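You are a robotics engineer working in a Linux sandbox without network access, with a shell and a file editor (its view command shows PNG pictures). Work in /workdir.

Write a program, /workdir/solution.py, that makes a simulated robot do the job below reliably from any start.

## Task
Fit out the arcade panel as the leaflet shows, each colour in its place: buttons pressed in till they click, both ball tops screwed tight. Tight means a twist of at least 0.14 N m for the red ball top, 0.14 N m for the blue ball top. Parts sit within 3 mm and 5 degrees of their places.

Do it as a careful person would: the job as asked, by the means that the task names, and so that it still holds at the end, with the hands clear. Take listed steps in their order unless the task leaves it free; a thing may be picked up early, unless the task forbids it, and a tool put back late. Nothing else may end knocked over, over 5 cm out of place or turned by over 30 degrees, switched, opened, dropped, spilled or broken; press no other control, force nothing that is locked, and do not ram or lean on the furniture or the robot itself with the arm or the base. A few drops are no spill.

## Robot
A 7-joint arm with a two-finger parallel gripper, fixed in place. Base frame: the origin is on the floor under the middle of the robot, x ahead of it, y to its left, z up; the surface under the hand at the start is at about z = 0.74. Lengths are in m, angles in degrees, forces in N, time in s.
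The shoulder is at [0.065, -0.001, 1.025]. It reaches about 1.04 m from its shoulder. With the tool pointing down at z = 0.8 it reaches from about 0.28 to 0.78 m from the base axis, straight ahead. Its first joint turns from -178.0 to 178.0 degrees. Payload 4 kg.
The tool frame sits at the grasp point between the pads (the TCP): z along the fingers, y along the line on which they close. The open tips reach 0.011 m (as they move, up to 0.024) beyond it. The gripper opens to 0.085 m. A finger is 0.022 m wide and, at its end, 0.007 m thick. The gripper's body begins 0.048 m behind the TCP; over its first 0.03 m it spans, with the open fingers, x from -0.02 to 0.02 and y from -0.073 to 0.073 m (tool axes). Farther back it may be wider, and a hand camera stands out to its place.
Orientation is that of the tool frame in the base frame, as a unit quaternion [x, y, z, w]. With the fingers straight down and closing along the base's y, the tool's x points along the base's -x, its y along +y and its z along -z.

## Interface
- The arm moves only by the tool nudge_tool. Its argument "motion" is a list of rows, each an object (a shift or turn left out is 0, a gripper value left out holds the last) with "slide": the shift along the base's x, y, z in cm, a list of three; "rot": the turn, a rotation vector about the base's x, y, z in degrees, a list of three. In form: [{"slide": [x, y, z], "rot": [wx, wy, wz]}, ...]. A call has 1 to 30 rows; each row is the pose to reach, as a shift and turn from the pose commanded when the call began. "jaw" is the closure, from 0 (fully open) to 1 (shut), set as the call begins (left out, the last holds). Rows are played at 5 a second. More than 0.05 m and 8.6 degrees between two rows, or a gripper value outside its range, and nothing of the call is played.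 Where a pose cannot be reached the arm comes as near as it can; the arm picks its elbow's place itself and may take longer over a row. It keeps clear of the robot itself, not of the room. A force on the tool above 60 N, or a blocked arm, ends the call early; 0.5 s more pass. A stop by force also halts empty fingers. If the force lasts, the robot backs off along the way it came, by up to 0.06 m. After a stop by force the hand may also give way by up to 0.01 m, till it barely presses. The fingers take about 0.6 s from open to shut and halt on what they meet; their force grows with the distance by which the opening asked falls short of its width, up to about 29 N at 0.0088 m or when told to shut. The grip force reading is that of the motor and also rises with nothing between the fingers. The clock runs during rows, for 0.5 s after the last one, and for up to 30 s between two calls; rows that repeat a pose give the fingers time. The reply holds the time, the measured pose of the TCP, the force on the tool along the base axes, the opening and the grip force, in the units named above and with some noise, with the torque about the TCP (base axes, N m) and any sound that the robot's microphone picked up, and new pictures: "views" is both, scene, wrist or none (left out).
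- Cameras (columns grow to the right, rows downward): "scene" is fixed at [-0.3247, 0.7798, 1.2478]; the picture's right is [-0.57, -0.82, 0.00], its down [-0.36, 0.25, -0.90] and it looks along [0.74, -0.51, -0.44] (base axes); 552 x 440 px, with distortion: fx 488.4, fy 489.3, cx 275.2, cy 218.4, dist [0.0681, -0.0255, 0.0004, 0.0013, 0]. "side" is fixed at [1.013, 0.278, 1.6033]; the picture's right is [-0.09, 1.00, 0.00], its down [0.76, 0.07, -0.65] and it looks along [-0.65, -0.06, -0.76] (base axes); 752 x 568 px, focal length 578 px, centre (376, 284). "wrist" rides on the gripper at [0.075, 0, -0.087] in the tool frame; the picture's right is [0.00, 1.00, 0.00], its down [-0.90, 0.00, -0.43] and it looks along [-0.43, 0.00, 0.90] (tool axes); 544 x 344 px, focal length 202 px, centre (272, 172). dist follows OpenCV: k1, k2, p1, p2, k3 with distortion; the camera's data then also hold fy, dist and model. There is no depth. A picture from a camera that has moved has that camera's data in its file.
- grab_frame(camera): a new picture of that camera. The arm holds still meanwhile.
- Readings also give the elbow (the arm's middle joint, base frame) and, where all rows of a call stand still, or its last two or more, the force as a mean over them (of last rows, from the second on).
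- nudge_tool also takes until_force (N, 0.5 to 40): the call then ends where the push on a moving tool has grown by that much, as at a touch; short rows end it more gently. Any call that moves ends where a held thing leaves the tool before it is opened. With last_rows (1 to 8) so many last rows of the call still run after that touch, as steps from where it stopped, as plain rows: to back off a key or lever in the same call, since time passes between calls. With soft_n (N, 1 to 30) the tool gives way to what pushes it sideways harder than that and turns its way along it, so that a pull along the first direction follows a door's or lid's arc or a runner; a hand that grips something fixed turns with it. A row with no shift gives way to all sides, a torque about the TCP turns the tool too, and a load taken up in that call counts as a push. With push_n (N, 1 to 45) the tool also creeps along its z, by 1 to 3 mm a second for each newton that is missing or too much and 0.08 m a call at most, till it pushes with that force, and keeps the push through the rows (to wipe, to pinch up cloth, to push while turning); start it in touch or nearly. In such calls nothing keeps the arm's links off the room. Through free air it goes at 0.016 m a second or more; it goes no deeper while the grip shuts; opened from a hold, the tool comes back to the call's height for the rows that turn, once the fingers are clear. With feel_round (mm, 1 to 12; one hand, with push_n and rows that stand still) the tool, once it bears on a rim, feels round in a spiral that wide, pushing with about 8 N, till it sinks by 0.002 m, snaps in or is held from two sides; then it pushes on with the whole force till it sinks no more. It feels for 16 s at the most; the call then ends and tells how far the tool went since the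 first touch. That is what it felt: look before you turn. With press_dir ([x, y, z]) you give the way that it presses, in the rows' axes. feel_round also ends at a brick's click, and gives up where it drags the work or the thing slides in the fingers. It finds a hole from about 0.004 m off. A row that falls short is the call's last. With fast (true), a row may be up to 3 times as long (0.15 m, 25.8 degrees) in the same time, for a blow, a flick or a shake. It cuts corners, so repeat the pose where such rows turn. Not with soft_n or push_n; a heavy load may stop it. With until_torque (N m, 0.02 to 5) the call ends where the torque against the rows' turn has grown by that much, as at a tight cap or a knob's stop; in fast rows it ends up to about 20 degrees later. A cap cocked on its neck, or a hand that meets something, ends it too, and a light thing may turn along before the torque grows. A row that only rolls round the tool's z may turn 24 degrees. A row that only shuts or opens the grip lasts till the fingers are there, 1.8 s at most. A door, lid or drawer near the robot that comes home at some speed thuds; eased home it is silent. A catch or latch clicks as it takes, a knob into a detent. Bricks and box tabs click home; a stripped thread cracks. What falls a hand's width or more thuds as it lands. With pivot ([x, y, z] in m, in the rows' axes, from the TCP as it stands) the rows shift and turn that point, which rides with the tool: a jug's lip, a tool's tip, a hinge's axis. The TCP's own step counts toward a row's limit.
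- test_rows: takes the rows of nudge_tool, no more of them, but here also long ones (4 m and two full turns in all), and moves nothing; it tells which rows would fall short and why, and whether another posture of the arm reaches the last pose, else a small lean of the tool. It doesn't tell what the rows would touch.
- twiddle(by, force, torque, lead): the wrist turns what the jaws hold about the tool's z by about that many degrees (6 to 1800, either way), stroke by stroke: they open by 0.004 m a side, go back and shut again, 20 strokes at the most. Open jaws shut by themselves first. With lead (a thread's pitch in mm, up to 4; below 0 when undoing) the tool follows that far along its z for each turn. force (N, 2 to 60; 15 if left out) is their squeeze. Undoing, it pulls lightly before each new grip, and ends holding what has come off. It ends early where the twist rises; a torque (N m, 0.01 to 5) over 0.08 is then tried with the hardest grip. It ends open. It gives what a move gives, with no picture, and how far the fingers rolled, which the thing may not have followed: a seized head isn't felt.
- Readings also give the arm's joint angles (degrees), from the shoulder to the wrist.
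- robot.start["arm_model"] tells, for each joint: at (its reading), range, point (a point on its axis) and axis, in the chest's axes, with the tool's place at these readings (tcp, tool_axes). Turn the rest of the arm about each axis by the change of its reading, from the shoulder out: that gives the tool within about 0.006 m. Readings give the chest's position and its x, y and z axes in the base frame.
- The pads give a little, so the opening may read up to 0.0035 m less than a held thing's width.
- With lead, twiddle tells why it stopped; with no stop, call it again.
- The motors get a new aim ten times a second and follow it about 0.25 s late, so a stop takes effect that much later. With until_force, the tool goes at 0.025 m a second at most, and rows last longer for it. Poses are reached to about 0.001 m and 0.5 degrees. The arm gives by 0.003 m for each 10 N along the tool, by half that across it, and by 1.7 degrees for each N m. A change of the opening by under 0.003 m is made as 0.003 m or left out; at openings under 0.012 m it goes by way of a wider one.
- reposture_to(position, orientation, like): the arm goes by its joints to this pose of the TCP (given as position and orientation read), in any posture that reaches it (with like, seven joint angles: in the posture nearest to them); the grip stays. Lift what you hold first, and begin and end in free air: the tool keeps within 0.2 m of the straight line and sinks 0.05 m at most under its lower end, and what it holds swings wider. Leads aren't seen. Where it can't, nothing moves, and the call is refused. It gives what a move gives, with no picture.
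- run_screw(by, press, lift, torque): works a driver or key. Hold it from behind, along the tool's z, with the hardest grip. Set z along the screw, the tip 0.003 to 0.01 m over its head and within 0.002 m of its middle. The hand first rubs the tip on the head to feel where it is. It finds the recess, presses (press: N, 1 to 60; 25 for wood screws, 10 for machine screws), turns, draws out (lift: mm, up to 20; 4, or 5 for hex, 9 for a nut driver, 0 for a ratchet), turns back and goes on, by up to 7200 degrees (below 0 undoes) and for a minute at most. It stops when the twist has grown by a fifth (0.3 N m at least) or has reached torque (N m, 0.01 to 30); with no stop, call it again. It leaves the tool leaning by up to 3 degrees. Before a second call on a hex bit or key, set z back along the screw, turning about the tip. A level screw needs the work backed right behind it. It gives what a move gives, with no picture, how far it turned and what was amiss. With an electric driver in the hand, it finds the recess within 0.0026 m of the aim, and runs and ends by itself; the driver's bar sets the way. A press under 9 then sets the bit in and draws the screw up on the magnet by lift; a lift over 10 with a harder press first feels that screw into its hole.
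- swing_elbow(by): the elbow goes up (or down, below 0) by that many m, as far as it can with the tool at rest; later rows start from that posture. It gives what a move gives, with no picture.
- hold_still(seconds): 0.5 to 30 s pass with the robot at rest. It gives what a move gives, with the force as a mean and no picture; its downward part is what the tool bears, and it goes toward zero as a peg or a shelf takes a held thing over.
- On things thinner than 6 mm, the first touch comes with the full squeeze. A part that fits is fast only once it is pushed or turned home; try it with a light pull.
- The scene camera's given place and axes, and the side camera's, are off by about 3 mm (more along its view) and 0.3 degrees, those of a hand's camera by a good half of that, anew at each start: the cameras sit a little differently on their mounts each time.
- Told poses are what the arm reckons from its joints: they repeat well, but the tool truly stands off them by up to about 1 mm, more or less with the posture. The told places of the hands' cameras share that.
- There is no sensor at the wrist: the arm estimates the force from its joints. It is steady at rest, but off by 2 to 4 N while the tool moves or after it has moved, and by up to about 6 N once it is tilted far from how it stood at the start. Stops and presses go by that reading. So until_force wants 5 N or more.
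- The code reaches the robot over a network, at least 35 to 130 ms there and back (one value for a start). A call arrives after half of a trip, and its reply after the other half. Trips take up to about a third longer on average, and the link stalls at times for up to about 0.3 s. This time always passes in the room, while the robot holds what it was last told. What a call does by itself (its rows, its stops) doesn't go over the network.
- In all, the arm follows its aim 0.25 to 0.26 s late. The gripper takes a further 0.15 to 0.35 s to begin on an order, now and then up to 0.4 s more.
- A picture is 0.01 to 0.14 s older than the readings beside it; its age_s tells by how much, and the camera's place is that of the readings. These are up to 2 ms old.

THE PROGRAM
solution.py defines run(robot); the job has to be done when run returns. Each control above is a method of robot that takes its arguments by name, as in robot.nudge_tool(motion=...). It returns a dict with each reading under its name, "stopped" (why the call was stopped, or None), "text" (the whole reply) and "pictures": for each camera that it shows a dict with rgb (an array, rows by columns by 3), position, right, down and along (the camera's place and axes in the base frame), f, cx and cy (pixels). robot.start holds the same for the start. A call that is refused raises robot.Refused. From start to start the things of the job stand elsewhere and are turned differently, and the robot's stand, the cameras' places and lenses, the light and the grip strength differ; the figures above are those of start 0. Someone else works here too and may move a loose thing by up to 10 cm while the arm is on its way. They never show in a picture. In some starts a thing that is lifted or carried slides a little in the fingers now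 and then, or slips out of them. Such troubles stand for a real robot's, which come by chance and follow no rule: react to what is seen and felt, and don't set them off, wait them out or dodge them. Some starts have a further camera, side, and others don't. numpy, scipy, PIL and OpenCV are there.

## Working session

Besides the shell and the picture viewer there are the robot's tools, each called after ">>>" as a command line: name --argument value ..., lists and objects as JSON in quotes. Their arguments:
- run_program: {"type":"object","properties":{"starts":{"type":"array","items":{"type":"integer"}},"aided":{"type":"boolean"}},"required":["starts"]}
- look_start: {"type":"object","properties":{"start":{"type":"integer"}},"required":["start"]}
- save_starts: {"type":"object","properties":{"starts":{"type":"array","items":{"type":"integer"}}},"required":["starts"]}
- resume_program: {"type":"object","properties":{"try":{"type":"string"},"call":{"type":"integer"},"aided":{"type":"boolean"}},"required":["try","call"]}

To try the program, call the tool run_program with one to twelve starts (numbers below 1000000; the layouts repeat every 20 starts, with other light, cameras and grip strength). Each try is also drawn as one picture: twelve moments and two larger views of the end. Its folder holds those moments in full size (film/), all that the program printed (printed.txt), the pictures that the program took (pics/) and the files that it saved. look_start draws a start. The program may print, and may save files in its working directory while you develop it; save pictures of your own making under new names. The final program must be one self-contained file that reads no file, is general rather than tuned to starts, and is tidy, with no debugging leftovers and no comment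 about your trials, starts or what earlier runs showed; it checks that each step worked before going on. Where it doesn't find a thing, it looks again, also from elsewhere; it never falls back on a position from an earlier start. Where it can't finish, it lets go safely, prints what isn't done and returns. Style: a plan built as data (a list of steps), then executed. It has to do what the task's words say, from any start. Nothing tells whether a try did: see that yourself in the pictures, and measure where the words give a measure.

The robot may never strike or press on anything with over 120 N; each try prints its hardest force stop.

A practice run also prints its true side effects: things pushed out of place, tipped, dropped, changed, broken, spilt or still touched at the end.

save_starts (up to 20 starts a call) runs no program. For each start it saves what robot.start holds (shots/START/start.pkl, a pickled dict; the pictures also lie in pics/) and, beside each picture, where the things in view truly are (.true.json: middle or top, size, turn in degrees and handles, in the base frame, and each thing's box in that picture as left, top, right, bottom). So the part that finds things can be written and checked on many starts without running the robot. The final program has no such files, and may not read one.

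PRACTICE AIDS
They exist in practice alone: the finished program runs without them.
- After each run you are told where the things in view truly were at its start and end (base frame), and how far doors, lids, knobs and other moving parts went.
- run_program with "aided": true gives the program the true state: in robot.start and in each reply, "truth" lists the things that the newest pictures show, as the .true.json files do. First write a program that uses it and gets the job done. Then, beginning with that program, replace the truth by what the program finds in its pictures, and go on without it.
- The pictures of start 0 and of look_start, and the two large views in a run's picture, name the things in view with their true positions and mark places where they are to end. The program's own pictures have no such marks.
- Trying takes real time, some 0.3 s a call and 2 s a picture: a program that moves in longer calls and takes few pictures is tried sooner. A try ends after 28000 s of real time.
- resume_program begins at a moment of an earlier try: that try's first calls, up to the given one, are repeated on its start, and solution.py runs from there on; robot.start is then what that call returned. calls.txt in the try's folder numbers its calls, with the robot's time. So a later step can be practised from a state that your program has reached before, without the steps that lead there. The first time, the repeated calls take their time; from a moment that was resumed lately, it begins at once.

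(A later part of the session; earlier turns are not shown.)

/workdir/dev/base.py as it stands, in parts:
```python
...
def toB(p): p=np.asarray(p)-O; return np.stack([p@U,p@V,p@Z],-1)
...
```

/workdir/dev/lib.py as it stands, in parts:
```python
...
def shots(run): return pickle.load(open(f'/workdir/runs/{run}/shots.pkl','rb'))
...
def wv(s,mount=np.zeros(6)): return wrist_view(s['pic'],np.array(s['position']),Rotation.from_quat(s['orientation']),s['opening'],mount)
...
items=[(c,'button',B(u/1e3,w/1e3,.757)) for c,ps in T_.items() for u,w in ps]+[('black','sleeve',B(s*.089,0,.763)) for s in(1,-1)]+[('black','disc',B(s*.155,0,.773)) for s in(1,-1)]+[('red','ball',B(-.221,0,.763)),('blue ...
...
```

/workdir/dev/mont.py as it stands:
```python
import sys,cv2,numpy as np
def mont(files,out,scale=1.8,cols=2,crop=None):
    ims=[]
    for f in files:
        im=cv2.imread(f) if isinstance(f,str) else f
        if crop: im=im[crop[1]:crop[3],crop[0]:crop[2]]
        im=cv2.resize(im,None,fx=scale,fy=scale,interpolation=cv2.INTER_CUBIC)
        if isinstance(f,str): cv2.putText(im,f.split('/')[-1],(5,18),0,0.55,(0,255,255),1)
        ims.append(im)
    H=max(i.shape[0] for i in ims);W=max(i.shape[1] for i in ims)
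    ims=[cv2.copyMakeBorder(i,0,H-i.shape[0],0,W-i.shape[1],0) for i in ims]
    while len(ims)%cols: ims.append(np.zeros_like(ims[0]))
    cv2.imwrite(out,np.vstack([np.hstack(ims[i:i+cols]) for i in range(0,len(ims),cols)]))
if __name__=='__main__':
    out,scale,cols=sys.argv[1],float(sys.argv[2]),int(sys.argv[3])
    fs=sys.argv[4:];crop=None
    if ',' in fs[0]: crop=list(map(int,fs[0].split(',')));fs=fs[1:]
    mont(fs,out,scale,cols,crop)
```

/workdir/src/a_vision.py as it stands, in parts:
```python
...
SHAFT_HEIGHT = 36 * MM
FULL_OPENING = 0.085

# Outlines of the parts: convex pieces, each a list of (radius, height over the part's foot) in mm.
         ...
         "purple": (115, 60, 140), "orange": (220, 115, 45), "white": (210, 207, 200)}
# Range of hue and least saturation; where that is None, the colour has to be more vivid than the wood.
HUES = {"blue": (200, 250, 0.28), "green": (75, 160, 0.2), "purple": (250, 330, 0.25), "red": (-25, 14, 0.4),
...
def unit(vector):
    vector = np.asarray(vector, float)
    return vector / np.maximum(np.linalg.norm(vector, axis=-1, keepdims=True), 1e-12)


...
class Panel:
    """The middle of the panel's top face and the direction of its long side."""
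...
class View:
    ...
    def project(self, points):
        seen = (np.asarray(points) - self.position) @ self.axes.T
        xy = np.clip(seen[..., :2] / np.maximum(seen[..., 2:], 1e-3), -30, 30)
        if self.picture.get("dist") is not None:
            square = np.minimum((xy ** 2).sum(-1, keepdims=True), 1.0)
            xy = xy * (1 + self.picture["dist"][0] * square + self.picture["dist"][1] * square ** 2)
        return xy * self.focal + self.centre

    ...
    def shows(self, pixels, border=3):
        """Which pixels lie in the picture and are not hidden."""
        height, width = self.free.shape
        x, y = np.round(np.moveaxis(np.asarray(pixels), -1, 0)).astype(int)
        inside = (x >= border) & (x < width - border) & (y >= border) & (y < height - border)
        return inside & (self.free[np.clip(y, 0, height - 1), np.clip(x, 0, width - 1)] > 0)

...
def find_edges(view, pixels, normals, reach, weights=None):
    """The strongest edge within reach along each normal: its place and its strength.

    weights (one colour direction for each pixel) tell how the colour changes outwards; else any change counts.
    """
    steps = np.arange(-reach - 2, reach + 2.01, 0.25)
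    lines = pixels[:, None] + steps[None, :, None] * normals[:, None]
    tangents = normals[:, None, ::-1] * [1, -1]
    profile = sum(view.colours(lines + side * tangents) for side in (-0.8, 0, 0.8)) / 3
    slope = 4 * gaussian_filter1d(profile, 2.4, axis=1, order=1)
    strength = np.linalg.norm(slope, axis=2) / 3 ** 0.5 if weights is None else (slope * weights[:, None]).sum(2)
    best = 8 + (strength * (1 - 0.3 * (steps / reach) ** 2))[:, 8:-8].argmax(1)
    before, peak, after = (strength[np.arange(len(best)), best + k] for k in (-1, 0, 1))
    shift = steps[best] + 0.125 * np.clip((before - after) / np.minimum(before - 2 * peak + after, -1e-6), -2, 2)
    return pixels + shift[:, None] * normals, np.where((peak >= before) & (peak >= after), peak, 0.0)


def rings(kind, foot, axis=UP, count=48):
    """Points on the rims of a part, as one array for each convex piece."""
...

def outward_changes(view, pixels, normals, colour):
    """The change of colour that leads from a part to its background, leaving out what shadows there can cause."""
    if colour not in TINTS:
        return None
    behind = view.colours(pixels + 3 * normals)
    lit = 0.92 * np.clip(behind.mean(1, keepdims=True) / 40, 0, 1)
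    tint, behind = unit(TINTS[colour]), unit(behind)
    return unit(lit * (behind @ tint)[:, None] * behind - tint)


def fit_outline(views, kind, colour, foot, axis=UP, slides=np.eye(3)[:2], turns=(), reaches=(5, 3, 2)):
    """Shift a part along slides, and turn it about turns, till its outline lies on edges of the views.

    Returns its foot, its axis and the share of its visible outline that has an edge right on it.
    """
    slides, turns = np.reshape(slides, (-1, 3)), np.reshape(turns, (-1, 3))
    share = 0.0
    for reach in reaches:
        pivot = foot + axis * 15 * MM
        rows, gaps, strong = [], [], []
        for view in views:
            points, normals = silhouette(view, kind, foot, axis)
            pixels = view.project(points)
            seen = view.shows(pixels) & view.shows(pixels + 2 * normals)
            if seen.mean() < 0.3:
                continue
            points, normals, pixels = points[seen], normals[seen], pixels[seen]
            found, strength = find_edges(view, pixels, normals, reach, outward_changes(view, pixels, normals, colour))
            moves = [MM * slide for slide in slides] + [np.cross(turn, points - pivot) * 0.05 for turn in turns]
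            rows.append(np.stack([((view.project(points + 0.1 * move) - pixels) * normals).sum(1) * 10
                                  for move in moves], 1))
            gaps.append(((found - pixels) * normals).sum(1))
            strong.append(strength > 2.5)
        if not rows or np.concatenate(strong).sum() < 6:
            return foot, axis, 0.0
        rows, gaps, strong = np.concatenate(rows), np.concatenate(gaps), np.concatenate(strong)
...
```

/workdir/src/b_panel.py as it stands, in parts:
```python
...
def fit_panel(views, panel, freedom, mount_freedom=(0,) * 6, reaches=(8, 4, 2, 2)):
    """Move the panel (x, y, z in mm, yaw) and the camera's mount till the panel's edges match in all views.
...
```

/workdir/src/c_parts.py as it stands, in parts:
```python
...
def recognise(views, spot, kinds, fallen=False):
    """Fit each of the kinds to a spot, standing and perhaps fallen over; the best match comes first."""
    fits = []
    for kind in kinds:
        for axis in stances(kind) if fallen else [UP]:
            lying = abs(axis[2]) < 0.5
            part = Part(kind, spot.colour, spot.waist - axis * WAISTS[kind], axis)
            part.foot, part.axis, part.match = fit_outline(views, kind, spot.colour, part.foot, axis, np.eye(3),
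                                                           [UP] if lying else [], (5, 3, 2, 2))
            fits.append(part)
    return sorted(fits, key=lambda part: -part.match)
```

View /workdir/pics/m1.png

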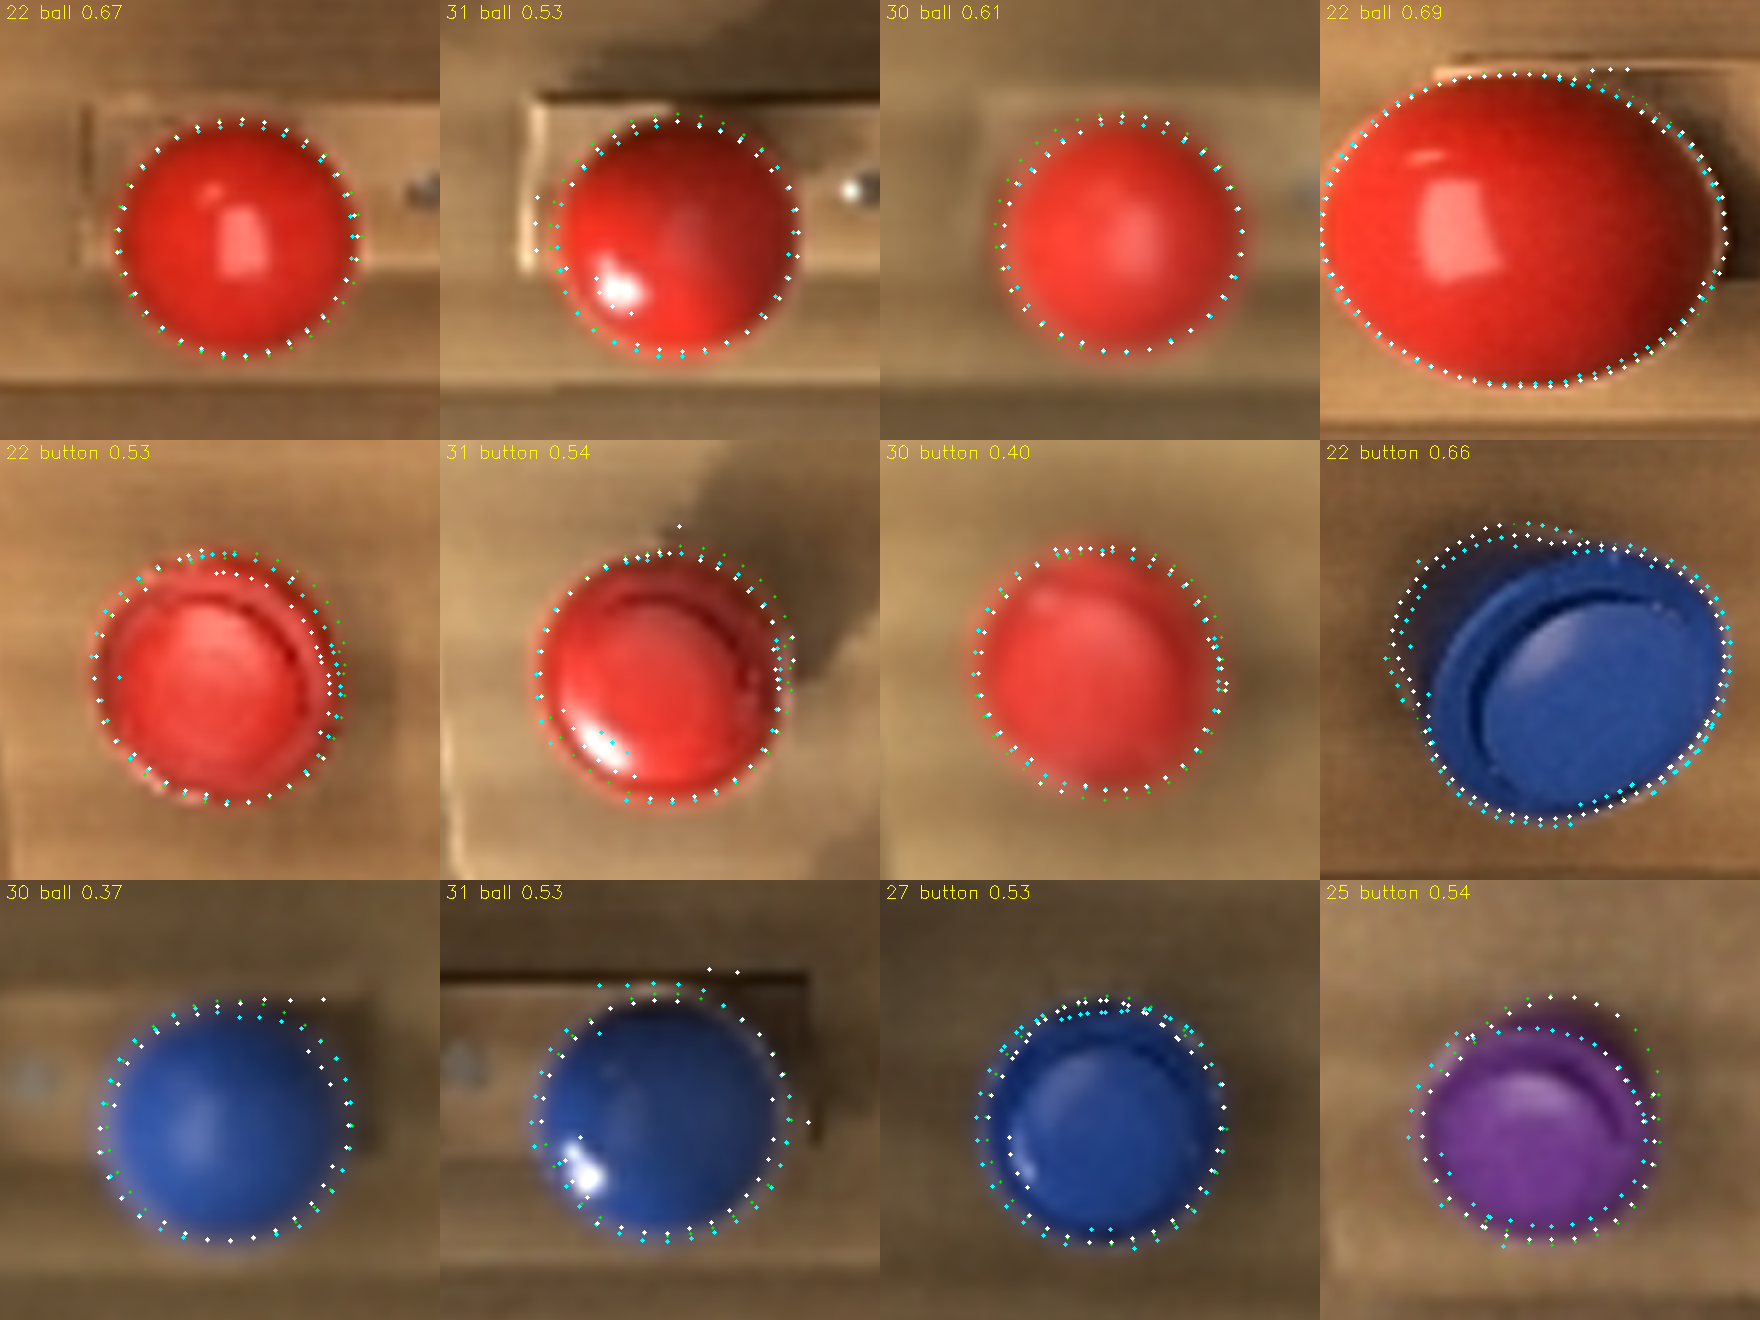

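```bash
cd /workdir && python3 - <<'E'
s=open('/workdir/src/a_vision.py').read()
i=s.index('def outward_changes'); j=s.index('def fit_outline')
s=s[:i]+s[j:]
s=s.replace('def fit_outline(views, kind, colour, foot,','def fit_outline(views, kind, foot,').replace(', outward_changes(view, pixels, normals, colour))',')')
i=s.index('TINTS ='); j=s.index('# Range of hue'); s=s[:i]+s[j:]
s=s.replace('''    slope = 4 * gaussian_filter1d(profile, 2.4, axis=1, order=1)
''','''    level = np.maximum(profile.mean((1, 2), keepdims=True), 10)
    slope = 4 * gaussian_filter1d(level / GAMMA * (np.maximum(profile, 0) / level) ** GAMMA, 2.4, axis=1, order=1)
''').replace('FULL_OPENING = 0.085','FULL_OPENING = 0.085\nGAMMA = 1.0')
open('/workdir/src/a_vision.py','w').write(s)
s=open('/workdir/src/c_parts.py').read()
s=s.replace("fit_outline(views, kind, spot.colour, part.foot,","fit_outline(views, kind, part.foot,")
open('/workdir/src/c_parts.py','w').write(s)
E
cat > dev/t13.py <<'E'
import lib
from lib import *
import collections
CAL=pickle.load(open('cal008.pkl','rb'))
D={d[-2:]:{s['name']:s for s in shots(d.split('/')[-1])} for d in sorted(glob.glob('../runs/008*'))}
for G in (1.0,1.6,2.2):
  lib.GAMMA=G; stat=collections.defaultdict(list); sh=[]
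  for st,S in D.items():
    mid,yaw,m=CAL[st]; panel=Panel(mid,yaw)
    p2,m,s2=fit_panel([wv(S[k],m) for k in('over','cal0','cal1','cal2','cal3','cal4')],panel,(5,5,0.05,1),(2,2,3,.3,.3,.3),reaches=(3,2)); sh.append([s2,*(m-CAL[st][2])[:3]])
    for n in('white','ball','sleeve'):
        v=wv(S[n],m)
        for c,k,f in items:
            if not v.shows(v.project(np.vstack(rings(k,f))),8).all() or unit(v.position-f)[2]<0.75 or (n!='white' and toB(f)[1]>0.03): continue
            q,a,s=fit_outline([v],k,f,slides=np.eye(3),reaches=(3,2,2))
            stat[c+' '+k].append([s,(q-f)[2]*1000])
  print(G,np.mean(sh,0),np.min(sh,0)[0])
  for k,a in sorted(stat.items()): a=np.array(a); print('   %14s'%k,len(a),'match %.2f min %.2f  z %.1f +- %.1f'%(a[:,0].mean(),a[:,0].min(),a[:,1].mean(),a[:,1].std()))
E
cd dev; python3 t13.py
```

```text
1.0 [ 0.87 -0.    0.    0.  ] 0.750524109014675
       black disc 24 match 0.81 min 0.53  z -1.4 +- 1.3
     black sleeve 23 match 0.86 min 0.56  z -2.2 +- 1.3
      blue button 12 match 0.67 min 0.52  z -1.3 +- 0.6
     green button 12 match 0.54 min 0.38  z -6.3 +- 4.0
    orange button 12 match 0.68 min 0.43  z -0.8 +- 1.3
    purple button 12 match 0.65 min 0.46  z -1.9 +- 1.9
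         red ball 24 match 0.70 min 0.39  z -2.7 +- 1.3
       red button 12 match 0.71 min 0.43  z -2.1 +- 3.2
     white button 12 match 0.87 min 0.80  z 1.5 +- 1.0
    yellow button 24 match 0.72 min 0.50  z 0.8 +- 0.7
1.6 [0.88 0.01 0.16 0.03] 0.8413696715583509
       black disc 24 match 0.82 min 0.64  z -0.7 +- 1.2
     black sleeve 23 match 0.87 min 0.56  z -0.9 +- 1.1
      blue button 12 match 0.69 min 0.58  z -0.5 +- 0.4
     green button 12 match 0.57 min 0.44  z -5.9 +- 4.4
    orange button 12 match 0.67 min 0.50  z 0.1 +- 0.7
    purple button 12 match 0.65 min 0.46  z -1.6 +- 1.7
         red ball 24 match 0.69 min 0.47  z -0.5 +- 1.5
       red button 12 match 0.69 min 0.52  z -3.1 +- 4.3
     white button 12 match 0.84 min 0.78  z 0.9 +- 0.8
    yellow button 24 match 0.71 min 0.51  z 0.7 +- 0.7
2.2 [ 0.86 -0.    0.33  0.08] 0.8111190306486101
       black disc 24 match 0.82 min 0.64  z -0.0 +- 0.9
     black sleeve 23 match 0.87 min 0.55  z 0.2 +- 0.7
      blue button 12 match 0.70 min 0.62  z -0.1 +- 0.3
     green button 12 match 0.56 min 0.44  z -4.9 +- 4.1
    orange button 12 match 0.65 min 0.43  z -0.3 +- 0.5
    purple button 12 match 0.66 min 0.53  z -1.4 +- 1.5
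         red ball 24 match 0.66 min 0.52  z 0.9 +- 1.2
       red button 12 match 0.65 min 0.50  z -3.6 +- 4.6
     white button 12 match 0.83 min 0.78  z 0.4 +- 0.8
    yellow button 24 match 0.70 min 0.51  z 0.5 +- 0.6
```

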